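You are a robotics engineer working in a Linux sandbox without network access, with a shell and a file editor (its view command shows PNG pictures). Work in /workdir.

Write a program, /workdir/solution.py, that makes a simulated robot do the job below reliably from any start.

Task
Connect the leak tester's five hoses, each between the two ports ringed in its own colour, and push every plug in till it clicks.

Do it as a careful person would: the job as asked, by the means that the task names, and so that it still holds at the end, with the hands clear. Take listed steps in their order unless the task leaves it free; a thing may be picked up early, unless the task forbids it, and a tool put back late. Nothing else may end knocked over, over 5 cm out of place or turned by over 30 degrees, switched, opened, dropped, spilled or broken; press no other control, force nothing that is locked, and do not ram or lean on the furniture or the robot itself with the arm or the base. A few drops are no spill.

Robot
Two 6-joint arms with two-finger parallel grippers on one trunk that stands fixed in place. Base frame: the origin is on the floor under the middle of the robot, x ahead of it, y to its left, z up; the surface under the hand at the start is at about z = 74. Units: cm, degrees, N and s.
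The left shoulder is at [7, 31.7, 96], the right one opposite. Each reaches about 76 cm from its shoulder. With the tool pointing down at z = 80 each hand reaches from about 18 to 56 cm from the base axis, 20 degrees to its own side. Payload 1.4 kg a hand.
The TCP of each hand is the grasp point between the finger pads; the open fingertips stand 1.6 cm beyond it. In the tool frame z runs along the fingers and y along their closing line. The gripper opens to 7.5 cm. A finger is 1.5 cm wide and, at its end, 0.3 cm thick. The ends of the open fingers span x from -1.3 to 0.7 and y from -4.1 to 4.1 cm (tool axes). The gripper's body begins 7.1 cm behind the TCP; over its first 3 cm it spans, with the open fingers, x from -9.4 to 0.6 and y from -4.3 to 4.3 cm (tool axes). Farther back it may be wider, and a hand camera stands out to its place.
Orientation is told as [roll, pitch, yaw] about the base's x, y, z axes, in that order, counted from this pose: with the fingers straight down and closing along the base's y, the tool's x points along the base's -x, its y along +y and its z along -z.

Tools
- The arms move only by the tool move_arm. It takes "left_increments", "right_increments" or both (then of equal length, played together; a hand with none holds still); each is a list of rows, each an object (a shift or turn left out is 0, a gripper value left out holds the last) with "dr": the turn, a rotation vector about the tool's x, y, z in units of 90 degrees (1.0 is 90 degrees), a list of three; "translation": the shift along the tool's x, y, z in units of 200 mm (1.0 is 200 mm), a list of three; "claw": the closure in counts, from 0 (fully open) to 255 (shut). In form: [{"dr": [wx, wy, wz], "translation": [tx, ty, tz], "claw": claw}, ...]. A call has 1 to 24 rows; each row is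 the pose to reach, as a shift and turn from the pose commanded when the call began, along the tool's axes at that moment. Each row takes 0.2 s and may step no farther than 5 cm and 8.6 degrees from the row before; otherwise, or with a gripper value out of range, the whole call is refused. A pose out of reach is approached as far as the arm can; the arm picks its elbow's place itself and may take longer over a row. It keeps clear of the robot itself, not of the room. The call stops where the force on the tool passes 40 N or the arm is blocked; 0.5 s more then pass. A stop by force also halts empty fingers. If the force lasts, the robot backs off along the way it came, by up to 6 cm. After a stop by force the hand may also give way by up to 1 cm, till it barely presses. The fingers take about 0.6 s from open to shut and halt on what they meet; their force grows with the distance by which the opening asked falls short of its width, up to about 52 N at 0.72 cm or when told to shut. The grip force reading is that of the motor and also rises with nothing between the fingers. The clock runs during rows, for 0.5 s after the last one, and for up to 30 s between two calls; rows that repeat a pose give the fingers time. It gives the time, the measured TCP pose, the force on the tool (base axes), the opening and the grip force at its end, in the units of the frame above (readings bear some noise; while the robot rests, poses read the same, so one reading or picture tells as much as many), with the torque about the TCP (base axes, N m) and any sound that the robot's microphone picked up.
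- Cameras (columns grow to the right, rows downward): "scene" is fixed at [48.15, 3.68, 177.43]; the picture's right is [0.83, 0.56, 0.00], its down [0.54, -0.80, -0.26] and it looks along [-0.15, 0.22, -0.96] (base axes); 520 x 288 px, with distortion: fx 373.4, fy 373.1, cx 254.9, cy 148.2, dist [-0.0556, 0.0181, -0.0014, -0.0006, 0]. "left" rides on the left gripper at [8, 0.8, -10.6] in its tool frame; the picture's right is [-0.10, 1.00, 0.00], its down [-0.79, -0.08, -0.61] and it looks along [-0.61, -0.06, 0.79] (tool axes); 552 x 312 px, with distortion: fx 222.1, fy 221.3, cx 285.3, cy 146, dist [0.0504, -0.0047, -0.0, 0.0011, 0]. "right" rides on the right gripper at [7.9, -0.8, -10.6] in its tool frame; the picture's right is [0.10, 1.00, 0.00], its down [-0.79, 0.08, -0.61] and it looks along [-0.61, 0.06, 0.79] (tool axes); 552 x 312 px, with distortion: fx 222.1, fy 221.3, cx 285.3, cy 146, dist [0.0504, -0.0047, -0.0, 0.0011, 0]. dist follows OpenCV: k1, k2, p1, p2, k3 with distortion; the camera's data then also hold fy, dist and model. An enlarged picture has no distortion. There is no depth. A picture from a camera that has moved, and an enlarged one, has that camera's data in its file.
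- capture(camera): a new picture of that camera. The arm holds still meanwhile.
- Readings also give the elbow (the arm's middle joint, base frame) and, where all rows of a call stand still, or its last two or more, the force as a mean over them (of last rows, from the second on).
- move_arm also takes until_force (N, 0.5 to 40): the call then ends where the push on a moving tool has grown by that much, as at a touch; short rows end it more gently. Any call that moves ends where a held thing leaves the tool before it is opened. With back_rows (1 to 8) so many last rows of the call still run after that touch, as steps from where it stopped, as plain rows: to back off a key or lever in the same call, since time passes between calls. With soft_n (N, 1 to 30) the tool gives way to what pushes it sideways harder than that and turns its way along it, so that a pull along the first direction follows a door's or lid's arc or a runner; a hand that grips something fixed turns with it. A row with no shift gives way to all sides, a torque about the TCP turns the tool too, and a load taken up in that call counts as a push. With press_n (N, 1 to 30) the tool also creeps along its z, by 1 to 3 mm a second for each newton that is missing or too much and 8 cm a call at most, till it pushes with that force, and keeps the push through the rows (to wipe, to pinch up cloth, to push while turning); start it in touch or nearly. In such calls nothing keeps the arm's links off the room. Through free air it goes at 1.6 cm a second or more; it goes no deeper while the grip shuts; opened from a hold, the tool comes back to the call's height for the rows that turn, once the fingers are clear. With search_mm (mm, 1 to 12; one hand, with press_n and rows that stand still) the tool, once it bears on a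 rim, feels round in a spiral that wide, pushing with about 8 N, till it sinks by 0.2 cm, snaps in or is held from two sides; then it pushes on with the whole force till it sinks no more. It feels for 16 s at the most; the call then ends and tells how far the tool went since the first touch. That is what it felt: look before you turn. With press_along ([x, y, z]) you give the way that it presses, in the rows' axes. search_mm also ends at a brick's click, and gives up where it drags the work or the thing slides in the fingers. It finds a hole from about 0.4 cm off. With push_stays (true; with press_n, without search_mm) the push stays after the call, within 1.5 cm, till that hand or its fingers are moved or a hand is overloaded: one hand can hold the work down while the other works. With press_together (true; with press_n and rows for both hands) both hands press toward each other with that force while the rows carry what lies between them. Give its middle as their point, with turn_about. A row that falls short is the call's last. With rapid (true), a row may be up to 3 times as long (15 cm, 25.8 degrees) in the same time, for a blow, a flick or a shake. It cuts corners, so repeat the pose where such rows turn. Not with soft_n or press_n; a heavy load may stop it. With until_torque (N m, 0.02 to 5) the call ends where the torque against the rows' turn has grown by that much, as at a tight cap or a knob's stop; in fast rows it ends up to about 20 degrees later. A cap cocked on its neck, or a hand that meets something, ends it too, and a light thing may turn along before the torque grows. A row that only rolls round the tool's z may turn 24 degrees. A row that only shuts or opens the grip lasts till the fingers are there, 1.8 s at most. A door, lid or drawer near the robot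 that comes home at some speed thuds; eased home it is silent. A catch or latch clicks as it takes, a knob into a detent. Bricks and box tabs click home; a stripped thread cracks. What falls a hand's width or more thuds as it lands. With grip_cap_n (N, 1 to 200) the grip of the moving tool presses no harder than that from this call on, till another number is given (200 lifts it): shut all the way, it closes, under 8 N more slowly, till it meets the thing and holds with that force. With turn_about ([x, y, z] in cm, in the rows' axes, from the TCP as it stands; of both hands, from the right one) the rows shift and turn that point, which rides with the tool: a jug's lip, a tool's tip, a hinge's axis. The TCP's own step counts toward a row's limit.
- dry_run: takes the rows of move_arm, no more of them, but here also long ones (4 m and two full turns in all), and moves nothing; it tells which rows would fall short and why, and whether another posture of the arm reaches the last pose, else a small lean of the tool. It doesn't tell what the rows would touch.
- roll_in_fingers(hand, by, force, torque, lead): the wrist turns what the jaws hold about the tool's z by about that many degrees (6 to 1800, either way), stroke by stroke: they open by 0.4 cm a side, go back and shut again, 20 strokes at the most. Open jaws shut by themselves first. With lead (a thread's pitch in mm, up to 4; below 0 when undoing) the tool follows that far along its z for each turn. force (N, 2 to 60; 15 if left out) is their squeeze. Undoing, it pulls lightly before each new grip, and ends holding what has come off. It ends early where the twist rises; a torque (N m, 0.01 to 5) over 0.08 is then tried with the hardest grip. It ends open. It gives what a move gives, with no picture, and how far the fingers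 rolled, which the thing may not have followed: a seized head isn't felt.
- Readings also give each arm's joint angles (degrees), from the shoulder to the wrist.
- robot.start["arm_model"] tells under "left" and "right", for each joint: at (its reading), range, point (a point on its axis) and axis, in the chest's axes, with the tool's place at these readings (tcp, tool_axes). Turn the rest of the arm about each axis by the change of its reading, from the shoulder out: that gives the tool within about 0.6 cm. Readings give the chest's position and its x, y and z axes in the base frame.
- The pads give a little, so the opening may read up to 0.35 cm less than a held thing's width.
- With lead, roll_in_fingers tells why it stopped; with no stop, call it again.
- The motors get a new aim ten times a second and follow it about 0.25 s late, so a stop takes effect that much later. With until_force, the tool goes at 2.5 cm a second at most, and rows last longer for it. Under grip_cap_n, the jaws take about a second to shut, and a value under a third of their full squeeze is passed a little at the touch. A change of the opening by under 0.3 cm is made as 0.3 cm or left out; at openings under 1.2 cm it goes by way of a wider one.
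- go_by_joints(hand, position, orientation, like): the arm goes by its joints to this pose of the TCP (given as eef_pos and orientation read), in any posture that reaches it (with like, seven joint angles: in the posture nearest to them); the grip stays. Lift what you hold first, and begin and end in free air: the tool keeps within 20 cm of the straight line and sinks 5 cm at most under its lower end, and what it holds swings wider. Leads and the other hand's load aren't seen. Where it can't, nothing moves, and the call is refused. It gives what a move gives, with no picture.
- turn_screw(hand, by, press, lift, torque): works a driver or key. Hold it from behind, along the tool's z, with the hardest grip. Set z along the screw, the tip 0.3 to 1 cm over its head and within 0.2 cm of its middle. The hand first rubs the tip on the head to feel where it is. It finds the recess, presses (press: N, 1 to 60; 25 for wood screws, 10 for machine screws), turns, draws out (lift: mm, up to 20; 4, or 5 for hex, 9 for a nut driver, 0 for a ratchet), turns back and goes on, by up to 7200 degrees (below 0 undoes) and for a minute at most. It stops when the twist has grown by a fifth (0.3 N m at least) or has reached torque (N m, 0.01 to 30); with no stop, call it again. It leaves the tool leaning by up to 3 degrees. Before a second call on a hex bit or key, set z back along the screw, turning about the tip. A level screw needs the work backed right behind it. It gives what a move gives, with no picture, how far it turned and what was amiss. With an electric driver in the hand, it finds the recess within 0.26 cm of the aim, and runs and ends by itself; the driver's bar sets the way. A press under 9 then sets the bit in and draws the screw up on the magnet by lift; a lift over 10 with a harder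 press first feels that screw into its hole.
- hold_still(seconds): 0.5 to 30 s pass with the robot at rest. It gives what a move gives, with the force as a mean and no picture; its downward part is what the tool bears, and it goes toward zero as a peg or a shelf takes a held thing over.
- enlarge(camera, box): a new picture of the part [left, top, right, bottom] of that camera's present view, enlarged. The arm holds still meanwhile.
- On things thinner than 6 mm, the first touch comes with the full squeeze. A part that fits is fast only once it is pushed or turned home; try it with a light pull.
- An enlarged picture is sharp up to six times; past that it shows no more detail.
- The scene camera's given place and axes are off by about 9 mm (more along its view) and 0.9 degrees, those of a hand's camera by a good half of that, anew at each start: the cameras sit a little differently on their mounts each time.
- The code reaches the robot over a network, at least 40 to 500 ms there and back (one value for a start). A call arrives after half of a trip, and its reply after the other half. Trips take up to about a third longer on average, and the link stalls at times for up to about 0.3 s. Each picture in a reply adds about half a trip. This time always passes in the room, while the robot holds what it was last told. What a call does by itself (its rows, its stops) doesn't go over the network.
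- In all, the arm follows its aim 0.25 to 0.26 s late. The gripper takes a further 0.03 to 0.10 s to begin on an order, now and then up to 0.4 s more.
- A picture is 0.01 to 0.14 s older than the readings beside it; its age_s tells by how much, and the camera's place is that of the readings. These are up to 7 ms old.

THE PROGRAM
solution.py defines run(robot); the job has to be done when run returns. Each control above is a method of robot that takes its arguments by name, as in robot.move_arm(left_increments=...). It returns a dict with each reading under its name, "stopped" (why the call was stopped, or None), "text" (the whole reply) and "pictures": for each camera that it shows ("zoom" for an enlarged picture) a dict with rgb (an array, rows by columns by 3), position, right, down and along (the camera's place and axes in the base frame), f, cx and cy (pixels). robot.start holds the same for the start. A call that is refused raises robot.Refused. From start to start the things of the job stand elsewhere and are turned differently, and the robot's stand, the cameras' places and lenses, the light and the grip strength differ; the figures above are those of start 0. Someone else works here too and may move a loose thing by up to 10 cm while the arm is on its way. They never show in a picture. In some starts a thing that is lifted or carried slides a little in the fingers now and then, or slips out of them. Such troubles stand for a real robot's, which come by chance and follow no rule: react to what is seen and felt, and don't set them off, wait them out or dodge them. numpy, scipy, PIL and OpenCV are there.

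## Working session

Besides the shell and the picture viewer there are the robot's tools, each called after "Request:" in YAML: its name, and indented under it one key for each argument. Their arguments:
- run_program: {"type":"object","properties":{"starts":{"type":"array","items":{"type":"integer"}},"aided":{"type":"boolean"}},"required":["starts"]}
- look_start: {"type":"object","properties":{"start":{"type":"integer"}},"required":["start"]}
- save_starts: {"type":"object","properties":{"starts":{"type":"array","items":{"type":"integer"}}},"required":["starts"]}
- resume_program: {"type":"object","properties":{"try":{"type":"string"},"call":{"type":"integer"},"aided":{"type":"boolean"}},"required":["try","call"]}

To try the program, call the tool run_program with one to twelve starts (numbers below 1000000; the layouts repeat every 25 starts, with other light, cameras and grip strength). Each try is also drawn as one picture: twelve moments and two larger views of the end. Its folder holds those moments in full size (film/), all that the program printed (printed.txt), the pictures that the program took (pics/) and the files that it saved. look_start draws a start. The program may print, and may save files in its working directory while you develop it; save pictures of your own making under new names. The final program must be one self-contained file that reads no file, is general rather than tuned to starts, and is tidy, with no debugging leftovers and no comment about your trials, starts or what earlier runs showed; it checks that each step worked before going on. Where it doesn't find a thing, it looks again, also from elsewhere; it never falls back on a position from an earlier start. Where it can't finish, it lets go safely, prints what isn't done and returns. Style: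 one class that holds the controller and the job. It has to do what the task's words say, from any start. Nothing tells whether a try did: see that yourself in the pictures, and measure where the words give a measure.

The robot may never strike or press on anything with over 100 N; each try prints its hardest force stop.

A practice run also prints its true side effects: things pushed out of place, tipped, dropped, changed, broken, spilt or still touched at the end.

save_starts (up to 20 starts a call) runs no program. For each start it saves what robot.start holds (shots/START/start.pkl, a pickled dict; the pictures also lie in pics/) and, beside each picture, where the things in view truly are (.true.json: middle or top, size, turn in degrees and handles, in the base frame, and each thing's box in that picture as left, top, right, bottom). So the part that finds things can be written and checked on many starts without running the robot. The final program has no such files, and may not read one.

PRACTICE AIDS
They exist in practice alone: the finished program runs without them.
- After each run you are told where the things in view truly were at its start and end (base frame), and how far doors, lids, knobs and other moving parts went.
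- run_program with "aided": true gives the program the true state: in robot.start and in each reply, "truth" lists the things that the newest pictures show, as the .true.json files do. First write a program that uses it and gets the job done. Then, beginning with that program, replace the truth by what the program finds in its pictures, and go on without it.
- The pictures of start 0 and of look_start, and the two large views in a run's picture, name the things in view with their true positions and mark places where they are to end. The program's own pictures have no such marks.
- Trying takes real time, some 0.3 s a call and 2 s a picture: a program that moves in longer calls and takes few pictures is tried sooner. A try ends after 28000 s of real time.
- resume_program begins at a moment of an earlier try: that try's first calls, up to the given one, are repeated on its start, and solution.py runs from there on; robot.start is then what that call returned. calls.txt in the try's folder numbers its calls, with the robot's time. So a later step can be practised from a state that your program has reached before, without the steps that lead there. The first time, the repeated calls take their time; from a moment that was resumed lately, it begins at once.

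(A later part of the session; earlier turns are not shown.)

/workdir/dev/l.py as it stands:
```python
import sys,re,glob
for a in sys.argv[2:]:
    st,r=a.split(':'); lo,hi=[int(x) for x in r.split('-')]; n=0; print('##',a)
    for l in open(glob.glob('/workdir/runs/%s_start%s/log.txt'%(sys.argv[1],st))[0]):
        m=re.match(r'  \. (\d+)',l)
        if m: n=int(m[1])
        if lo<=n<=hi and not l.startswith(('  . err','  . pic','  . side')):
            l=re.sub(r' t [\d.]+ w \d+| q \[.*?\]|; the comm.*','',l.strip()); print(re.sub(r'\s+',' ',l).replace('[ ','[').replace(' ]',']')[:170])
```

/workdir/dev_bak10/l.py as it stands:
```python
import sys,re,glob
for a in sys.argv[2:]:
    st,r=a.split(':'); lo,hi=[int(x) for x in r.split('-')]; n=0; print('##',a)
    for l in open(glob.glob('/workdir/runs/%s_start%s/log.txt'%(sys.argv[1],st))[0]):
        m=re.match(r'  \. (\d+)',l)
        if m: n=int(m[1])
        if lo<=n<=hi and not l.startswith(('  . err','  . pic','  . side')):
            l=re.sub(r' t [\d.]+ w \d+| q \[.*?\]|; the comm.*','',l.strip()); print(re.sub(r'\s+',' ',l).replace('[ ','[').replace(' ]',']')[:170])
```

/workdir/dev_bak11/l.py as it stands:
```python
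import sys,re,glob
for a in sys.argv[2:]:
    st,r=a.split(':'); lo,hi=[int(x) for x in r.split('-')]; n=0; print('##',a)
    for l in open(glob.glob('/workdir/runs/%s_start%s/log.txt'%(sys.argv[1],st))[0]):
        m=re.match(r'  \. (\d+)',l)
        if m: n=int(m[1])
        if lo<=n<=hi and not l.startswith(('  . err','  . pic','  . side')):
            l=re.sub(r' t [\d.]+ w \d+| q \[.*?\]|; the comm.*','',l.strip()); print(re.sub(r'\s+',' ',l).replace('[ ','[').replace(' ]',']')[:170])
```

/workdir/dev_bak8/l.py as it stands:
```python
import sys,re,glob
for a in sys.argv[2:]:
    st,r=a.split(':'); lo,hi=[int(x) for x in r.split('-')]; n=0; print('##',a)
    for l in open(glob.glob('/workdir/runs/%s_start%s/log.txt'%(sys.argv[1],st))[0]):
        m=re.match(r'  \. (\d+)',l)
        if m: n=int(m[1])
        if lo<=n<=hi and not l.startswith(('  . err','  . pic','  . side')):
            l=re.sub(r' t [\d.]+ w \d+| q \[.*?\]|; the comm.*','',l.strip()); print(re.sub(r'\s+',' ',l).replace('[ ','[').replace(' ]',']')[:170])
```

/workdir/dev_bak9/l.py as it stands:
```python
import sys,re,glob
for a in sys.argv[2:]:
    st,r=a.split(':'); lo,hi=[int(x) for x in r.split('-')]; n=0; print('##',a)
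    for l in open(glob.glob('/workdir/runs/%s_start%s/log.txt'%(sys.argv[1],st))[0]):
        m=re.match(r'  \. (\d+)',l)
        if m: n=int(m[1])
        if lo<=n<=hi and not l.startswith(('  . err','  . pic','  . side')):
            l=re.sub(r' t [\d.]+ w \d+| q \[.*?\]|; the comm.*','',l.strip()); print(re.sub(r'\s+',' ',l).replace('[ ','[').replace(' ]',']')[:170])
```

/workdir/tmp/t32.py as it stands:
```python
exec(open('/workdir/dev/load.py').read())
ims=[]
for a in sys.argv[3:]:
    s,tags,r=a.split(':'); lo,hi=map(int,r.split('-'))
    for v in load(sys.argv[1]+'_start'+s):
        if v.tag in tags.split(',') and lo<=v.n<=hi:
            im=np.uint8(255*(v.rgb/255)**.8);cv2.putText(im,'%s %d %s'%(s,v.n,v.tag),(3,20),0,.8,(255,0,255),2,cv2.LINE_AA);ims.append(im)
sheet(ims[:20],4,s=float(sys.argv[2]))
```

```bash
cd /workdir; python3 dev/l.py 038 86:25-135 | cut -c1-150 | head -120
```

```text
## 86:25-135
. 26 pad [2.38 4.65 11.05] lag [0. -0. 0.3] F [0.5, -0.4, 0.2] op 7.49 right joints allow a turn about the tool's z of: [130.0, -110.0]
calib 210 5 20 6
. 28 pad [-0.73 1.75 10.76] lag [0. 0. -0.1] F [1.6, 1.5, -0.3] op 7.49 right joints allow a turn about the tool's z of: [180.0, -60.0]
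calib 250 0 20 5
. 30 pad [4.48 3.84 11.18] lag [-0.1 -0. 0.] F [-1.5, -1.3, 0.2] op 7.49 right joints allow a turn about the tool's z of: [170.0, -70.0]
calib 250 20 0 5
calibrated [-0. 0.25 0.71 3.91 -0.78 -1.18 -0.02 0.15 0.28 -0.36 -0.1 -0.2] (array([32.13, -27.69, 78.65]), np.float64(5.208201112549598)) rms 2.52643
. 32 pad [5.27 0.67 13.36] lag [-0. 0. -0.3] F [1.1, 1.2, 0.5] op 7.49 right joints allow a turn about the tool's z of: [110.0, -130.0]
room [5.54 3.64] 4.4 (array([32.13, -27.69, 78.65]), np.float64(5.208201112549598))
. 35 pad [5.23 0.69 13.32] lag [-0. 0. -0.] F [-0.7, 0.0, -0.3] op 5.62 right joints allow a turn about the tool's z of: [110.0, -130.0]
. 36 pad [8.1 -13.96 3.81] lag [0.3 -0. 0.6] F [-0.2, 0.0, 0.2] op 5.62 right joints allow a turn about the tool's z of: [140.0, -100.0]
. 37 pad [7.53 -13.92 -0.19] lag [0.4 0.2 0.5] F [0.0, 1.0, 0.6] op 5.62 right joints allow a turn about the tool's z of: [140.0, -100.0]
. 38 pad [7.39 -13.94 -0.27] lag [0.3 0.2 0.4] F [0.7, -0.3, 1.0] op 4.21 right joints allow a turn about the tool's z of: [140.0, -100.0]
. 39 pad [5.55 -14.44 0.11] lag [8. -0.4 -4.2] F [10.7, 0.5, -10.7] op 4.21 right joints allow a turn about the tool's z of: [140.0, -100.0]
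pull 18 [-1.75 -0.64 0.38]
. 40 pad [5.54 -14.4 0.09] lag [8.8 -0.8 -3.8] F [14.8, -3.0, -10.4] op 4.21 right joints allow a turn about the tool's z of: [140.0, -100.0]
pull 21 [-1.82 -0.61 0.36]
. 41 pad [5.43 -14.45 0.12] lag [10.1 -0.7 -4.7] F [18.2, -2.7, -12.7] op 4.21 right joints allow a turn about the tool's z of: [140.0, -100.0]
pull 24 [-1.93 -0.66 0.39]
. 42 pad [5.36 -14.47 0.09] lag [11.5 -0.8 -5.3] F [19.1, -2.6, -11.5] op 4.21 right joints allow a turn about the tool's z of: [140.0, -100.0]
pull 27 [-1.99 -0.69 0.36]
. 43 pad [6.05 -14.35 -0.27] lag [13.3 -0.6 -6.6] F [1.8, -1.9, 3.6] op 4.21 stopped in row 2 (right hand): the arm was blocked
TROUBLE the arm stopped: stopped in row 2 (right hand): the arm was blocked
. 46 pad [5.97 -14.24 -0.23] lag [0. 0. 0.] F [-1.6, 0.8, 0.4] op 4.21 right joints allow a turn about the tool's z of: [140.0, -100.0]
. 47 pad [8.22 -14.49 7.15] lag [2.2 -0.1 -6.8] F [0.0, -0.7, -1.5] op 2.57 stopped in row 6 (right hand): the force on the tool passed its limit at 4
hooked [-0.6, -0.7, -0.7]
. 49 pad [-1.22 -13.88 6.1] lag [-0.1 0.2 -0.1] F [0.4, 0.1, 0.7] op 2.57 right joints allow a turn about the tool's z of: [140.0, -100.0]
. 50 pad [-0.96 -13.8 13.28] lag [-0.1 0.1 -0.6] F [1.7, -1.2, -0.5] op 2.57 right joints allow a turn about the tool's z of: [140.0, -100.0]
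. 51 pad [-0.96 -13.8 13.32] lag [-0.1 0.1 -0.5] F [-0.2, -0.3, -0.8] op 2.57 right joints allow a turn about the tool's z of: [140.0, -100.0]
. 52 pad [-0.94 -13.7 19.27] lag [-0. 0. -0.5] F [0.2, -0.5, -0.9] op 2.57 right joints allow a turn about the tool's z of: [140.0, -100.0]
room [5.54 3.64] 4.4 (array([32.13, -27.69, 78.65]), np.float64(5.208201112549598))
. 54 pad [-0.91 -13.74 19.25] lag [0. -0. -0.] F [1.6, -0.8, 1.0] op 5.58 right joints allow a turn about the tool's z of: [140.0, -100.0]
. 55 pad [7.98 -13.99 3.73] lag [0.2 -0.2 0.5] F [0.9, -0.7, -0.1] op 5.58 right joints allow a turn about the tool's z of: [140.0, -100.0]
. 56 pad [7.78 -14.17 1.39] lag [0.7 0.1 2.1] F [1.7, 0.7, 10.8] op 5.58 right joints allow a turn about the tool's z of: [140.0, -100.0]
. 58 pad [7.72 -14.09 1.33] lag [0.6 -0.1 2.5] F [0.9, 2.0, 10.3] op 5.58 right joints allow a turn about the tool's z of: [140.0, -100.0]
held back [0.23 -0.07 1.53]
. 60 pad [7.79 -13.73 1.36] lag [0.7 0.2 2.5] F [0.6, 0.9, 10.8] op 0.0 right joints allow a turn about the tool's z of: [140.0, -100.0]
. 62 pad [7.99 -15.52 1.51] lag [1. -1.5 2.8] F [1.9, -2.6, 11.4] op 5.62 right joints allow a turn about the tool's z of: [140.0, -100.0]
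. 63 pad [8.65 -15.53 6.48] lag [0. 0.1 0.2] F [-2.0, 1.0, -0.3] op 5.66 right joints allow a turn about the tool's z of: [140.0, -100.0]
. 64 pad [5.46 0.4 13.07] lag [0.1 -0.2 -0.5] F [0.0, 0.2, -0.6] op 5.66 right joints allow a turn about the tool's z of: [110.0, -130.0]
follow [-0.11 -0.78 -0.27] 10
room [5.37 3.56] 4.212592808506402 (array([32.02, -28.47, 78.65]), np.float64(4.93845825725593))
. 66 pad [5.63 1.19 13.08] lag [0.1 -0.2 -0.5] F [0.2, 0.0, -0.1] op 5.66 right joints allow a turn about the tool's z of: [110.0, -130.0]
. 67 pad [7.99 -13.95 3.8] lag [0.2 0. 0.6] F [-0.3, 0.0, 0.7] op 5.66 right joints allow a turn about the tool's z of: [140.0, -100.0]
. 68 pad [7.43 -14.08 -0.15] lag [0.3 0.1 0.5] F [0.4, -0.6, 0.9] op 5.66 right joints allow a turn about the tool's z of: [140.0, -100.0]
. 69 pad [7.4 -14.05 -0.15] lag [0.3 0.1 0.5] F [0.7, -0.5, 2.7] op 4.21 right joints allow a turn about the tool's z of: [140.0, -100.0]
. 70 pad [5.68 -14.56 0.35] lag [8.1 -0.5 -4.1] F [14.7, -2.8, -11.5] op 4.21 right joints allow a turn about the tool's z of: [140.0, -100.0]
pull 18 [-1.64 -0.64 0.5]
. 71 pad [5.65 -14.52 0.28] lag [8.8 -0.8 -3.8] F [16.0, -3.9, -9.3] op 4.21 right joints allow a turn about the tool's z of: [140.0, -100.0]
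pull 21 [-1.72 -0.6 0.43]
. 72 pad [5.53 -14.53 0.23] lag [10.3 -1. -4.2] F [16.8, -2.1, -9.6] op 4.21 right joints allow a turn about the tool's z of: [140.0, -100.0]
pull 24 [-1.84 -0.61 0.37]
. 73 pad [5.48 -14.57 0.28] lag [11.5 -1. -5.2] F [17.9, -2.1, -11.2] op 4.21 right joints allow a turn about the tool's z of: [140.0, -100.0]
pull 27 [-1.88 -0.66 0.43]
. 74 pad [6.07 -14.42 -0.11] lag [13.3 -0.8 -6.6] F [-0.4, -0.6, 2.2] op 4.21 stopped in row 2 (right hand): the arm was blocked
TROUBLE the arm stopped: stopped in row 2 (right hand): the arm was blocked
. 77 pad [6.09 -14.35 -0.09] lag [0. 0. 0.] F [-0.3, -0.2, 0.3] op 4.21 right joints allow a turn about the tool's z of: [140.0, -100.0]
. 78 pad [8.09 -14.68 4.24] lag [2. -0.3 -9.7] F [2.2, -1.0, -0.4] op 3.2 stopped in row 6 (right hand): the force on the tool passed its limit at 40 
hooked [0.0, -0.5, -0.1]
. 80 pad [-1.01 -14. 6.] lag [0. 0.2 -0.2] F [1.5, -0.3, 0.0] op 2.61 right joints allow a turn about the tool's z of: [150.0, -100.0]
. 81 pad [-0.95 -14.02 13.33] lag [-0.2 0. -0.5] F [1.3, 0.9, -1.1] op 2.61 right joints allow a turn about the tool's z of: [150.0, -100.0]
. 82 pad [-0.94 -14.03 13.33] lag [-0.1 0. -0.5] F [-0.3, 0.0, -0.2] op 2.61 right joints allow a turn about the tool's z of: [150.0, -100.0]
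. 83 pad [-0.88 -14.03 19.35] lag [0. 0. -0.4] F [0.0, 0.9, -0.5] op 2.61 right joints allow a turn about the tool's z of: [150.0, -100.0]
room [5.37 3.56] 4.212592808506402 (array([32.02, -28.47, 78.65]), np.float64(4.93845825725593))
. 85 pad [-0.86 -14.04 19.31] lag [0. 0. -0.] F [-0.1, 0.0, -0.1] op 5.62 right joints allow a turn about the tool's z of: [150.0, -100.0]
. 86 pad [7.97 -14.08 3.83] lag [0.2 -0.2 0.6] F [0.1, -1.2, 0.3] op 5.62 right joints allow a turn about the tool's z of: [140.0, -100.0]
. 87 pad [7.71 -14.23 1.39] lag [0.6 -0.1 2.1] F [2.7, 0.8, 10.4] op 5.58 right joints allow a turn about the tool's z of: [140.0, -100.0]
. 89 pad [7.71 -14.19 1.33] lag [0.6 -0.3 2.5] F [1.7, 0.3, 11.4] op 5.58 right joints allow a turn about the tool's z of: [140.0, -100.0]
held back [0.19 -0.17 1.53]
. 91 pad [7.34 -13.52 1.74] lag [0.2 0.3 2.9] F [-0.1, -0.1, 0.7] op 0.0 stopped in row 1 (right hand): the held thing left the tool
TROUBLE the arm stopped: stopped in row 1 (right hand): the held thing left the tool
. 94 pad [7.35 -13.47 1.73] lag [0. 0. 0.] F [-0.3, 0.3, 0.1] op 2.61 right joints allow a turn about the tool's z of: [140.0, -100.0]
. 95 pad [7.42 -13.44 13.36] lag [-0. 0.1 -0.6] F [-0.6, 0.3, -1.2] op 2.61 right joints allow a turn about the tool's z of: [140.0, -100.0]
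. 96 pad [7.4 -13.44 13.4] lag [-0.1 0.1 -0.5] F [0.0, -0.6, -1.2] op 2.61 right joints allow a turn about the tool's z of: [140.0, -100.0]
. 97 pad [7.35 -13.42 19.16] lag [0. -0.1 -0.5] F [1.6, -0.2, 0.9] op 2.61 right joints allow a turn about the tool's z of: [140.0, -100.0]
room [5.37 3.56] 4.212592808506402 (array([32.02, -28.47, 78.65]), np.float64(4.93845825725593))
. 99 pad [7.29 -13.41 19.11] lag [-0.1 0. -0.1] F [-1.2, -0.8, -0.6] op 5.62 right joints allow a turn about the tool's z of: [140.0, -100.0]
. 100 pad [8.02 -13.83 3.87] lag [0.2 0. 0.6] F [-0.1, 0.3, 0.8] op 5.62 right joints allow a turn about the tool's z of: [140.0, -100.0]
. 101 pad [7.81 -13.91 1.39] lag [0.6 0.2 2.1] F [1.4, 1.5, 10.5] op 5.58 right joints allow a turn about the tool's z of: [140.0, -100.0]
. 103 pad [7.8 -13.93 1.34] lag [0.7 0.2 2.5] F [1.4, 2.3, 13.0] op 5.58 right joints allow a turn about the tool's z of: [140.0, -100.0]
held back [0.29 0.1 1.55]
. 105 pad [7.89 -13.78 1.39] lag [0.8 0.3 2.6] F [1.6, 2.5, 10.7] op 0.0 right joints allow a turn about the tool's z of: [140.0, -100.0]
. 107 pad [8.08 -15.51 1.49] lag [1.1 -1.4 2.7] F [0.5, -1.6, 11.3] op 5.58 right joints allow a turn about the tool's z of: [140.0, -100.0]
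. 108 pad [8.74 -15.5 6.43] lag [0. 0.1 0.3] F [-1.3, 0.4, 0.0] op 5.62 right joints allow a turn about the tool's z of: [140.0, -100.0]
. 109 pad [5.42 0.37 13.18] lag [0.1 -0.3 -0.4] F [0.5, 0.2, 0.6] op 5.62 right joints allow a turn about the tool's z of: [110.0, -130.0]
follow [-0.01 -0.85 -0.43] 10
room [5.25 3.61] 3.913374977031702 (array([32.01, -29.32, 78.65]), np.float64(4.504818985326351))
. 111 pad [5.5 1.26 13.18] lag [0.1 -0.3 -0.4] F [1.2, -0.4, -1.3] op 5.62 right joints allow a turn about the tool's z of: [110.0, -130.0]
. 112 pad [7.91 -13.86 3.79] lag [0.1 0.1 0.6] F [-0.2, 1.3, 0.0] op 5.62 right joints allow a turn about the tool's z of: [140.0, -100.0]
. 113 pad [7.4 -14.05 -0.06] lag [0.3 0.1 0.6] F [0.2, -0.1, 0.1] op 5.62 right joints allow a turn about the tool's z of: [140.0, -100.0]
. 114 pad [7.42 -14.05 -0.17] lag [0.3 0.1 0.5] F [1.1, -1.1, 2.1] op 4.21 right joints allow a turn about the tool's z of: [140.0, -100.0]
. 115 pad [5.81 -14.51 0.3] lag [8.1 -0.5 -4.1] F [11.6, -0.3, -9.5] op 4.21 right joints allow a turn about the tool's z of: [140.0, -100.0]
pull 18 [-1.54 -0.56 0.47]
. 116 pad [5.78 -14.48 0.28] lag [8.8 -0.9 -3.8] F [16.2, -3.8, -10.5] op 4.21 right joints allow a turn about the tool's z of: [140.0, -100.0]
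pull 21 [-1.62 -0.53 0.45]
. 117 pad [5.66 -14.49 0.22] lag [10.3 -1. -4.2] F [16.3, -1.9, -10.3] op 4.21 right joints allow a turn about the tool's z of: [140.0, -100.0]
pull 24 [-1.74 -0.56 0.39]
. 118 pad [5.6 -14.54 0.27] lag [11.5 -1.1 -5.2] F [20.4, -0.5, -12.6] op 4.21 right joints allow a turn about the tool's z of: [140.0, -100.0]
pull 27 [-1.79 -0.61 0.44]
. 119 pad [6.19 -14.35 -0.08] lag [13.2 -0.9 -6.6] F [-0.3, 0.2, 2.2] op 4.21 stopped in row 2 (right hand): the arm was blocked
TROUBLE the arm stopped: stopped in row 2 (right hand): the arm was blocked
. 122 pad [6.23 -14.24 -0.09] lag [0. 0. 0.] F [-1.3, 0.2, 0.1] op 4.21 right joints allow a turn about the tool's z of: [140.0, -100.0]
. 123 pad [7.63 -14.54 1.02] lag [1.4 -0.4 -13.] F [2.4, -3.5, -14.2] op 4.17 stopped in row 6 (right hand): the force on the tool passed its limit at
hooked [-1.7, -0.5, -1.9]
. 125 pad [2.99 -14.96 1.28] lag [3.9 -0.5 -4.7] F [8.2, -2.5, -27.3] op 4.21 right joints allow a turn about the tool's z of: [150.0, -90.0]
. 126 pad [-0.1 -14.19 14.14] lag [0.5 -0.2 0.3] F [0.5, 0.4, 0.4] op 2.57 stopped in row 4 (right hand): the held thing left the tool
hooked [0.9, -0.3, -0.3]
. 128 pad [6.31 -14.26 6.] lag [-0.2 -0. 0.2] F [0.2, -0.6, 0.5] op 2.57 right joints allow a turn about the tool's z of: [200.0, -40.0]
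. 129 pad [6.27 -14.15 13.3] lag [-0.2 -0.1 -0.6] F [-0.3, 0.2, -0.6] op 2.57 right joints allow a turn about the tool's z of: [200.0, -40.0]
. 130 pad [6.28 -14.15 13.3] lag [-0.2 -0.1 -0.6] F [0.0, -0.5, 0.1] op 2.57 right joints allow a turn about the tool's z of: [200.0, -40.0]
. 131 pad [6.21 -14.14 19.34] lag [-0.2 -0.2 -0.5] F [-1.7, -0.3, -1.0] op 2.57 right joints allow a turn about the tool's z of: [200.0, -40.0]
room [5.25 3.61] 3.913374977031702 (array([32.01, -29.32, 78.65]), np.float64(4.504818985326351))
. 133 pad [6.24 -14.19 19.33] lag [0. -0.1 0.] F [0.0, -0.6, 0.5] op 5.58 right joints allow a turn about the tool's z of: [200.0, -40.0]
. 134 pad [8.02 -13.75 3.72] lag [0.2 0. 0.5] F [-0.4, 0.3, 0.4] op 5.58 right joints allow a turn about the tool's z of: [140.0, -100.0]
. 135 pad [7.5 -14.01 -0.21] lag [0.4 0. 0.5] F [-0.6, 0.0, 0.9] op 5.58 right joints allow a turn about the tool's z of: [140.0, -100.0]
```

```bash
cd /workdir; python3 dev/l.py 038 86:350-450 | grep -v '^\. ' | cut -c1-150 | head -120; python3 tmp/t32.py 038 .7 86:held:350-640
```

```text
## 86:350-450
held blue score 0.72 share 0.7 tip [0.38 -0.2 3.79] lean [15.11 2.52]
ring [0.63 -0.18 -0.01] h -180
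aimed [-0.08 0.02 0.49]
touch 0 [-0.02 0.01 -0.08] [-0.05 0. 0.]
push 7 [-0.01 0.04 -0.19] False [-0.8, 0.3, 5.6]
push 14 [0.01 0.04 -0.31] False [0.9, 0.4, 13.8]
push 21 [0.01 -0.03 -0.44] False [0.7, 0.7, 20.5]
gauged 0.19 -0.08
aimed [0.05 -0. 0.42]
touch 1 [0.2 0.03 -0.01] [0.05 0. 0.]
push 7 [0.19 0.09 -0.14] False [-1.5, 1.0, 5.5]
push 14 [0.22 0.09 -0.26] False [0.4, -1.5, 14.0]
aimed [-0.08 -0.04 0.43]
touch 2 [-0.04 -0.09 0.11] [-0.05 -0.1 0.]
push 7 [-0.02 -0.04 0.03] False [-0.2, 0.2, 6.9]
push 14 [0. -0.02 -0.13] False [-1.4, 0.1, 13.3]
aimed [0.01 0.02 0.37]
touch 3 [-0.12 0.27 0.09] [-0.05 0.2 0.]
push 7 [-0.1 0.32 0.03] False [-0.2, 0.0, 9.0]
push 14 [-0.08 0.32 -0.08] False [0.9, -1.2, 13.6]
aimed [0.03 -0.06 0.4]
touch 4 [-0.39 -0.18 0.09] [-0.25 -0.1 0.]
push 7 [-0.39 -0.12 0.05] False [-0.4, 1.6, 8.0]
push 14 [-0.32 0. -0.06] False [0.2, -0.3, 15.0]
aimed [-0.03 0.04 0.42]
touch 5 [-0.01 0.12 0.06] [0.05 0.15 0.]
push 7 [0.02 0.14 -0.01] False [2.2, -0.5, 9.7]
push 14 [0.02 0.17 -0.11] False [2.0, -0.3, 13.1]
aimed [0.04 -0.09 0.39]
touch 6 [0.09 -0.26 0.11] [0. -0.25 0.]
push 7 [0.1 -0.23 0.01] False [0.1, 0.7, 7.1]
push 14 [0.1 -0.24 -0.1] False [0.3, 0.5, 15.1]
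held blue score 0.72 share 0.69 tip [0.47 -0.22 3.66] lean [15. 2.64]
ring [0.67 0. 0.03] h -180
aimed [-0.08 0.01 0.5]
touch 0 [0.37 -0.15 -0.13] [-0.05 0. 0.]
push 7 [0.42 -0.13 -0.24] False [-1.6, -0.4, 6.2]
push 14 [0.4 -0.11 -0.42] False [-1.4, 0.6, 12.7]
push 21 [0.37 -0.12 -0.58] False [1.2, 0.7, 18.0]
gauged 0.3 -0.24
aimed [-0.05 -0.02 0.4]
touch 1 [-0.25 0.04 0.35] [-0.1 0. 0.]
push 7 [-0.28 0.01 0.26] False [-0.4, -0.6, 7.2]
push 14 [-0.19 0.12 0.13] False [1.4, -0.8, 14.2]
aimed [-0.06 -0.03 0.43]
touch 2 [0.24 -0.12 0.14] [0. 0.05 0.]
push 7 [0.23 -0.11 0.06] False [-0.6, 0.5, 5.8]
push 14 [0.23 -0.13 -0.11] False [-1.3, -0.4, 12.1]
aimed [0.04 -0.03 0.39]
touch 3 [-0.11 0.09 0.31] [-0.05 0.05 0.]
push 7 [-0.07 0.11 0.23] False [-1.4, -0.4, 5.5]
push 14 [-0.05 0.13 0.09] False [1.2, -1.0, 12.5]
aimed [-0.02 -0.07 0.43]
touch 4 [-0.23 -0.11 0.31] [-0.05 -0.1 0.]
push 7 [-0.22 -0.1 0.26] False [1.3, -0.2, 9.9]
push 14 [-0.22 -0.06 0.11] False [0.4, -0.2, 12.7]
aimed [-0.11 0.08 0.46]
touch 5 [-0.18 0.21 0.31] [0.05 0.1 0.]
push 7 [-0.14 0.28 0.26] False [1.3, -0.6, 9.4]
push 14 [-0.15 0.24 0.12] False [0.1, -0.5, 15.1]
aimed [-0.07 0.04 0.39]
touch 6 [0.06 0.17 0.3] [0.1 0.1 0.]
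push 7 [0.07 0.2 0.31] False [-0.1, 0.2, 5.2]
push 14 [0.1 0.19 0.18] False [1.5, -1.0, 12.6]
held blue score 0.66 share 0.66 tip [0.7 -0.23 3.23] lean [14.39 1.99]
ring [0.67 0.04 0.03] h -165
```

View /workdir/tmp/a.png

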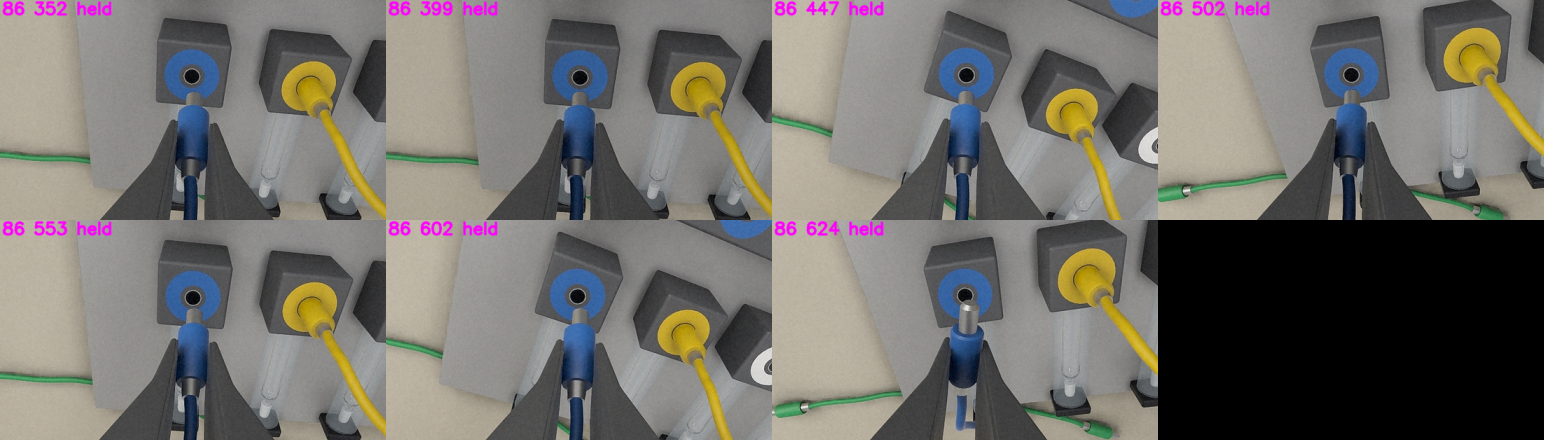

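```bash
cd /workdir; cat dev/plug.py
```

```text
def ramp(value, none, full):
    return np.clip((value - none) / (full - none), 0, 1)


def likeness(view, colour):
    """How surely each pixel of a white-balanced view has a hose's colour, from 0 to 1."""
    hue, saturation, value = cv2.split(cv2.cvtColor(cv2.GaussianBlur(view.rgb, (0, 0), .8) / 255, cv2.COLOR_RGB2HSV))
    if colour == 'white':
        sure = ramp(saturation, .115, .045) * ramp(value / np.median(value), .5, .75)
    else:
        middle, spread, rich = dict(red=(0, 14, .48), yellow=(47, 9, .48), green=(135, 35, .36), blue=(218, 22, .44))[colour]
        sure = ramp(saturation, .46 * rich, rich) * ramp(np.abs(wrap(hue - middle)), spread + 8, spread) * ramp(value, .05, .12)
    return np.float32(sure)


def shows_hole(view, sures, colour, port):
    """How clearly a view shows a bare hole amid a ring of a colour, near a port: 1 at best."""
    places = port + np.array([(x, y, 0) for x, y in product(np.arange(-.6, .61, .1), repeat=2)])[:, None]

    def shown(image, *radii):
        pixels = project(view, places + np.concatenate([circle(np.zeros(3), radius, 16) for radius in radii]))
        return (sample(image, pixels) * in_frame(view, pixels)).mean(1)

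    bare = 1 - np.max(list(sures.values()), 0)
    return (shown(bare, .15, .35, .5) + shown(sures[colour], .9, 1.3) - shown(sures[colour], 1.95) / 2).max() - 1


def disc(radius):
    return cv2.getStructuringElement(cv2.MORPH_ELLIPSE, (2 * int(radius + .5) + 1,) * 2)


def hose_pixels(view, colour, distance):
    """Every other pixel of what has a colour and is as long and thin as a hose or its sleeve at about a distance."""
    scale = view.f / distance / 2
    mask = np.uint8(likeness(view, colour)[::2, ::2] > .5)
    if colour == 'white':
        mask[cv2.dilate(cv2.erode(mask, disc(1.4 * scale)), disc(2.2 * scale)) > 0] = 0
        mask[cv2.dilate(likeness(view, 'blue')[::2, ::2], disc(2)) > .3] = 0
    _, labels, boxes, _ = cv2.connectedComponentsWithStats(mask)
    rows, columns = np.nonzero(mask & (np.hypot(boxes[:, 2], boxes[:, 3]) > (4 if colour == 'white' else 1.5) * scale)[labels])
    return 2 * np.c_[columns, rows]


def stretches(points):
    """Middles and directions of the thin, straight stretches among the points that show a hose."""
    found = []
    for gaps in cdist(points[::max(len(points) // 80, 1)], points):
        near = points[gaps < 1.6]
        if len(near) > 12:
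            spreads, ways = np.linalg.eigh(np.cov(near.T))
            if spreads[2] > .6 and spreads[1] < .1:
                found.append((near.mean(0), ways[:, 2]))
    return found


def closed(view, sure, distance):
    """Fills the gap that the metal ferrule leaves between a sleeve and its hose."""
    mask = np.uint8(sure > .5)
    return np.maximum(sure, cv2.morphologyEx(mask, cv2.MORPH_CLOSE, disc(.25 * view.f / distance)) - mask)


def spot_sleeves(view, sure, height):
    """Pixels at the middles of blobs that are about as thick as a plug's sleeve at a height."""
    pixels = np.stack(np.meshgrid(np.arange(sure.shape[1]), np.arange(sure.shape[0])), -1)
    away = (on_plane(view, pixels, height) - view.origin) @ view.axes[:, 2]
    depth = cv2.distanceTransform(np.uint8(closed(view, sure, np.median(away)) > .5), cv2.DIST_L2, cv2.DIST_MASK_PRECISE) - .5
    radius = depth * away / view.f
    peak = ndimage.maximum_filter(radius, int(2.6 * view.f / np.median(away)) + 1)
    labels, _ = ndimage.label(radius > np.maximum(.64 * SLEEVE_RADIUS, .75 * peak))
    spots = []
    for k, box in enumerate(ndimage.find_objects(labels)):
        core = np.where(labels[box] == k + 1, radius[box], 0)
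        extent = np.hypot(*core.shape) * away[box].mean() / view.f
        if .72 * SLEEVE_RADIUS < core.max() < 1.9 * SLEEVE_RADIUS and extent < 9:
            weight = np.maximum(core - .75 * core.max(), 0)[..., None]
            spots.append((pixels[box] * weight).sum((0, 1)) / weight.sum())
    return spots


def outline_axes(view, middles, axes):
    """For each plug: its tip direction, the way to its outline's side and the way that its front end bulges."""
    to_camera = view.origin - middles
    side = np.cross(axes, to_camera)
    side /= np.linalg.norm(side, axis=1)[:, None] + 1e-9
    return np.stack([axes, side, np.cross(side, axes) * -np.sign((axes * to_camera).sum(1))[:, None]], 1)


def score_plugs(view, sure, middles, axes):
    """How well plugs with these sleeve middles and tip directions suit a view: 1.5 at best."""
    frames = outline_axes(view, middles, axes)
    sure = closed(view, sure, norm(middles[0] - view.origin))

    def shown(places):
        return sample(sure, project(view, middles[:, None] + np.array(places, float) @ frames))

    inside = shown([(s, t, 0) for s in (-1.05, -.5, 0, .5, 1.05) for t in (-.5, 0, .5)]
                   + [(s * 1.15, t, s * .3) for s in (-1, 1) for t in (-.42, .42)])
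    outside = shown([(s, t, 0) for s in (-1.1, -.4, .4, 1.1) for t in (-.95, .95)]
                    + [(s * 1.6, t, s * .5) for s in (-1, 1) for t in (-.62, .62)] * 2)
    hose = shown([(s, t, 0) for s in (-2.5, -3, -3.5) for t in (-.25, 0, .25)]).reshape(-1, 3, 3).max(2)
    ahead = shown([(s, 0, .3) for s in (3, 3.5)])
    return inside.mean(1) - outside.mean(1) + .5 * (hose.mean(1) - ahead.mean(1))


def directions(dips, step=10):
    return np.array([level(h) * cos(radians(dip)) - UP * sin(radians(dip)) for dip in dips for h in range(0, 360, step)])


def resting_height(axes):
    """Height of the sleeve's middle over a level floor that the plug touches."""
    down, flat = np.abs(axes[..., 2]), np.hypot(axes[..., 0], axes[..., 1])
    return np.maximum(SLEEVE_MIDDLE * down + NIPPLE_RADIUS * flat, (SLEEVE_MIDDLE - SLEEVE_FRONT) * down + SLEEVE_RADIUS * flat)


def spot_plugs(view, colour, table, dips=(0,)):
    """Score, sleeve middle and tip direction of the plugs that a view seems to show resting on the table."""
    sure = likeness(view, colour)
    axes = np.repeat(directions(dips), 3, 0)
    slides = np.resize([-.3, 0, .3], len(axes))[:, None] * axes
    found = []
    for pixel in spot_sleeves(view, sure, table + 1):
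        middles = on_plane(view, pixel, table + resting_height(axes)[:, None]) + slides
        scores = score_plugs(view, sure, middles, axes)
        best = np.argmax(scores)
        if scores[best] > .85 and in_frame(view, pixel, 6):
            found.append((scores[best], middles[best], axes[best]))
    return sorted(found, key=lambda plug: -plug[0])


def plug_axes(axis):
    """Rows: the tip direction and two directions across it."""
    across = unit(cross(axis, UP if abs(axis[2]) < .8 else level(0)))
    return np.array([axis, across, cross(axis, across)])


def sleeve_outline(view, middle, axis, count=56):
    """Points of the sleeve's outline in the plug's own axes, their pixels and their outward normals."""
    half = SLEEVE_MIDDLE - SLEEVE_FRONT
    around = np.linspace(0, 2 * np.pi, 48, endpoint=False)
    rims = np.concatenate([np.c_[np.full(48, s * (half - inset)), radius * np.cos(around), radius * np.sin(around)]
                           for s in (-1, 1) for inset, radius in ((0, SLEEVE_RADIUS - .1), (.1, SLEEVE_RADIUS))])
    pixels = project(view, middle + rims @ plug_axes(axis))
    hull = cv2.convexHull(np.float32(pixels), returnPoints=False).ravel()
    hull = np.r_[hull, hull[0]]
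    edges = np.diff(pixels[hull], axis=0)
    lengths = np.linalg.norm(edges, axis=1) + 1e-9
    along = np.r_[0, np.cumsum(lengths)]
    stations = (np.arange(count) + .5) / count * along[-1]
    k = np.searchsorted(along, stations) - 1
    local = rims[hull[k]] + (rims[hull[k + 1]] - rims[hull[k]]) * ((stations - along[k]) / lengths[k])[:, None]
    normals = edges[k][:, ::-1] * [1, -1] / lengths[k, None]
    outline = project(view, middle + local @ plug_axes(axis))
    return local, outline, normals * np.sign(((outline - outline.mean(0)) * normals).sum())


def fit_plug(views, images, middle, axis, reaches, prior, play=0.):
    """Fits the sleeve's outline to edges. Gives its middle, its tip direction and the share of the outline found.

    prior(middle, axis) gives further weighted misses; each view may be off by about play cm.
    """
    share = 0.
    for reach in reaches:
        own, marks = plug_axes(axis), []
        for view, image in zip(views, images):
            local, pixels, normals = sleeve_outline(view, middle, axis)
            scale = view.f / ((middle - view.origin) @ view.axes[:, 2])
            offsets, slopes = find_edges(image, pixels, normals, max(reach * scale, 1.5))
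            side = own @ unit(cross(axis, view.origin - middle))
            near_end = local[:, 0] * (axis @ (view.origin - middle)) > 0
            hidden = (np.abs(local @ side) < .45) & (near_end | (image.ndim == 2))
            weight = ramp(slopes, *((.02, .1) if image.ndim == 2 else (2, 8))) * in_frame(view, pixels)
            marks.append((view, local[~hidden], (pixels + normals * offsets[:, None])[~hidden], normals[~hidden], weight[~hidden], scale))

        def posed(x):
            return middle + x[:3], own @ from_vector(x[3] * own[1] + x[4] * own[2]).T

        def gaps(x):
            place, axes = posed(x)
            return [((project(view, place + local @ axes) - edge) * normals).sum(1) / scale + play * normals @ x[5 + 2 * k:7 + 2 * k]
                    for k, (view, local, edge, normals, _, scale) in enumerate(marks)]

        def misses(x):
            place, axes = posed(x)
            fits = [np.arcsinh(gap / noise) * mark[4] for gap, mark in zip(gaps(x), marks)]
            return np.concatenate([np.sign(f) * np.sqrt(2 * np.log1p(f * f / 2)) for f in fits] + [x[5:], prior(place, axes[0])])

        noise = max(reach / 4, .02)
        x = least_squares(misses, np.zeros(5 + 2 * len(views)), x_scale=[.1] * 3 + [3] * 2 + [1] * 2 * len(views), max_nfev=12).x
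        share = np.mean([np.mean((np.abs(gap) < .05 + .7 / mark[5]) * (mark[4] > .3)) for gap, mark in zip(gaps(x), marks)])
        middle, axis = posed(x)[0], posed(x)[1][0]
    return middle, axis, share


def meet(lines):
    """Point nearest to two lines, each a point and a direction, and the gap between them."""
    (a, u), (b, v) = lines
    s, t = np.linalg.lstsq(np.c_[u, -v], b - a, rcond=None)[0]
    return (a + s * u + b + t * v) / 2, norm(a + s * u - b - t * v)


def refine_plug(views, colour, middle, axis, table):
    """Fits a plug that rests on the table or above it."""
    resting = middle[2] < table + resting_height(axis) + .5

    def prior(place, way):
        height = place[2] - table - resting_height(way)
        return [min(height, 0) / .05, resting * height / .15, resting * (abs(axis[2]) < .2) * way[2] / .1]

    return fit_plug(views, [likeness(view, colour) for view in views], middle, axis, (.4, .15), prior, .1)[:2]


def match_plug(views, colour, guess, table, is_free):
    """Sleeve middle and tip direction of a plug that two of the views show at a free place near a guess, or None."""
    sures = [likeness(view, colour) for view in views]
    lines = [[(view.origin, rays(view, pixel)) for pixel in spot_sleeves(view, sure, guess[2])] for view, sure in zip(views, sures)]
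    axes = np.repeat(directions((0, 15, 30, 45, 60, 75, -15)), 3, 0)
    slides = np.resize([-.3, 0, .3], len(axes))[:, None] * axes
    best = None
    for i, j in combinations(range(len(views)), 2):
        for pair in product(lines[i], lines[j]):
            middle, gap = meet(pair)
            if gap > 1 or not table - .5 < middle[2] < table + 16 or norm(middle - guess) > 14 or not is_free(middle)[0]:
                continue
            scores = (score_plugs(views[i], sures[i], middle + slides, axes) + score_plugs(views[j], sures[j], middle + slides, axes)) / 2
            k = np.argmax(scores)
            merit = scores[k] - .02 * norm(middle - guess) - .15 * (middle[2] > table + 3.5)
            if scores[k] > .8 and (best is None or merit > best[0]):
                best = merit, [views[i], views[j]], middle + slides[k], axes[k]
    return best and refine_plug(best[1], colour, *best[2:], table)


def lean(axis):
    """Angle of a direction in tool axes from the fingers' own, towards the camera."""
    return degrees(atan2(axis[0], axis[2]))


def beside_pad(tip, axis):
    """How far a held plug's axis passes from the middle of the pads, away from the camera."""
    return cross(tip - PAD, axis)[1]


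def held_edges(view, tips, axes):
    """Pixels and normals of the edges of plugs that are held between the fingers."""
    side = np.cross(axes, view.origin - tips)
    side /= np.linalg.norm(side, axis=1)[:, None]
    frames = np.stack([-axes, np.cross(side, axes), side], 1)
    places, radii, angles, on_rim = HELD_EDGES.T
    pixels, further = (project(view, tips[:, None] + np.c_[s, radii * np.cos(a), radii * np.sin(a)] @ frames)
                       for s, a in ((places, np.radians(angles)), (places + .05 * (1 - on_rim), np.radians(angles + 3 * on_rim))))
    normals = (further - pixels)[..., ::-1] * [1, -1]
    return pixels, normals / np.linalg.norm(normals, axis=2, keepdims=True)


def refine_held(view, image, tip, angle, off_pad):
    """Fits a held plug's edges. Gives the share of them that was found, the tip and the tip direction."""
    x = np.r_[tip, angle, 0, 0]
    on_rim = HELD_EDGES[:, 3] > 0
    covered = np.sign(HELD_EDGES[:, 2]) * ~on_rim * (HELD_EDGES[:, 1] > .6)

    def axis_of(x):
        return turn((1, 0, 0), x[4]) @ turn((0, 1, 0), x[3]) @ UP

    def gaps(x):
        return ((held_edges(view, x[None, :3], axis_of(x)[None])[0][0] - edges) * normals).sum(1) + x[5] * covered

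    def misses(x):
        fits = gaps(x) * weights / (reach / 5)
        aside = beside_pad(x[:3], axis_of(x)) - off_pad * axis_of(x)[2]
        return np.r_[np.sign(fits) * np.sqrt(2 * np.log1p(fits ** 2 / 2)), x[1] / .3, x[4] / 1.5, x[5] / .7, aside / .13]

    for reach in (4, 3, 2, 2):
        pixels, normals = (part[0] for part in held_edges(view, x[None, :3], axis_of(x)[None]))
        offsets, steps = find_edges(image, pixels, normals, reach)
        edges, weights = pixels + normals * offsets[:, None], ramp(steps, 1, 4) * in_frame(view, pixels)
        x = least_squares(misses, x, x_scale=[.1] * 3 + [2] * 3, max_nfev=8).x
    found = (np.abs(gaps(x)) < 1) & (weights > .3)
    return min(found.mean(), found[on_rim].mean()), x[:3], axis_of(x)


def fit_held(view, colour, expected, off_pad):
    """Merit, tip and tip direction of the plug between the fingers, from a view in tool axes.

    It is expected at about a lean, and about so far from the middle of the pads.
    """
    image = 60 * np.log(view.rgb + 12)
    slopes = [cv2.Sobel(cv2.GaussianBlur(image, (0, 0), 1.3), -1, *way) / 8 for way in ((1, 0), (0, 1))]
    leans = np.arange(np.clip(expected - 35, -20, 55), np.clip(expected + 35, 20, 90), 2.5)
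    grid = np.array(list(product(leans, np.arange(1.5, 4.1, .08), off_pad + np.array([-.3, 0, .3]))))
    axes, across = (np.c_[np.sin(angles), 0 * angles, np.cos(angles)] for angles in np.radians([grid[:, 0], grid[:, 0] - 90]))
    tips = PAD + grid[:, 1:2] * axes + grid[:, 2:] * across
    pixels, normals = held_edges(view, tips, axes)
    steps = np.linalg.norm(sample(slopes[0], pixels) * normals[..., :1] + sample(slopes[1], pixels) * normals[..., 1:], axis=2)
    facing = np.cross(axes, [0, -1, 0])[:, None] * np.array([[.7], [.7], [.7], [.4], [.4]])
    shown = sample(likeness(view, colour), project(view, tips[:, None] - axes[:, None] * np.array([[1.5], [2.5], [3.6], [.3], [4.3]]) + facing))
    scores = np.sqrt(ramp(steps, 1, 12)).mean(1) + shown @ [.06, .06, .06, -.04, -.04]
    fits = []
    for _ in range(3):
        best = np.argmax(scores)
        share, tip, axis = refine_held(view, image, tips[best], grid[best, 0], off_pad)
        fits.append((share + scores[best], share, tip, axis))
        scores[(np.abs(grid[:, 0] - grid[best, 0]) < 7) & (np.abs(grid[:, 1] - grid[best, 1]) < .3)] = -1
    merit, share, tip, axis = max(fits, key=lambda fit: fit[0])
    say('held', colour, 'score', round(merit - share, 2), 'share', round(share, 2), 'tip', tip, 'lean', np.array([lean(axis), -degrees(asin(axis[1]))]))  #dbg
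    return merit, tip, axis
```

```bash
cd /workdir; python3 dev/l.py 038 86:335-353 86:1040-1066| grep -v '^\. ' | cut -c1-150 | head -60; python3 tmp/t32.py 038 1.0 86:held:340-353 86:held:1040-1066; cp tmp/a.png tmp/b.png;  python3 tmp/t32.py 038 .7 86:tester,survey:0-170; grep -h calibrated runs/038*/log.txt | sed 's/.*rms/rms/' | tr '\n' ' '
```

```text
## 86:335-353
picked 1.25 [2.4 0. 1.49] 80
held blue score 0.8 share 0.67 tip [2.71 -0.21 2.07] lean [76.83 0.57]
pivot 1 49 -28 2.5 short 0.41 dz 0.17
pivot 1 49 -28 3.2 short 0.01 dz 0.23
pivot 1 49 2 3.2 short 0.1 dz 0.41
held blue score 0.72 share 0.61 tip [-0.37 -0.2 4.39] lean [-0.76 2.91]
held blue score 0.72 share 0.7 tip [0.38 -0.2 3.79] lean [15.11 2.52]
ring [0.63 -0.18 -0.01] h -180
## 86:1040-1066
pivot 1 48 -28 2.5 short 0.57 dz 0.23
pivot 1 48 -28 3.2 short 0.22 dz 0.29
pivot 1 48 2 3.2 short 0.13 dz 0.51
held blue score 0.7 share 0.64 tip [0.42 -0.22 3.7] lean [17.52 1.86]
held blue score 0.72 share 0.88 tip [0.16 -0.17 4.23] lean [18.53 0.16]
ring [0.68 -0.1 0.1] h -180
aimed [-0.06 0.1 0.49]
touch 0 [-0.01 0.07 -0.42] [-0.05 0. 0.]
push 7 [-0.08 0.06 -0.75] False [0.9, -0.8, 3.1]
push 14 [-0.26 -0.12 -1.07] False [1.1, -0.4, 12.7]
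push 21 [-0.39 0.07 -1.7] True [-0.1, -1.8, 15.9]
== mark 1067 [(0, 0), (0, 3), (0, 4), (1, 0), (1, 1), (1, 2), (1, 3)]
rms 0.3746461673767133 rms 0.21044154075075053 rms 0.33424503492599117 rms 0.36577308433184186 rms 0.4053692642521062 rms 1.8949163399480844 rms 2.52643626006397 rms 0.3555363097815258 rms 0.4373842335658625 rms 0.23010104723226146 rms 0.4348412026279783 rms 0.2611020204532393 
```

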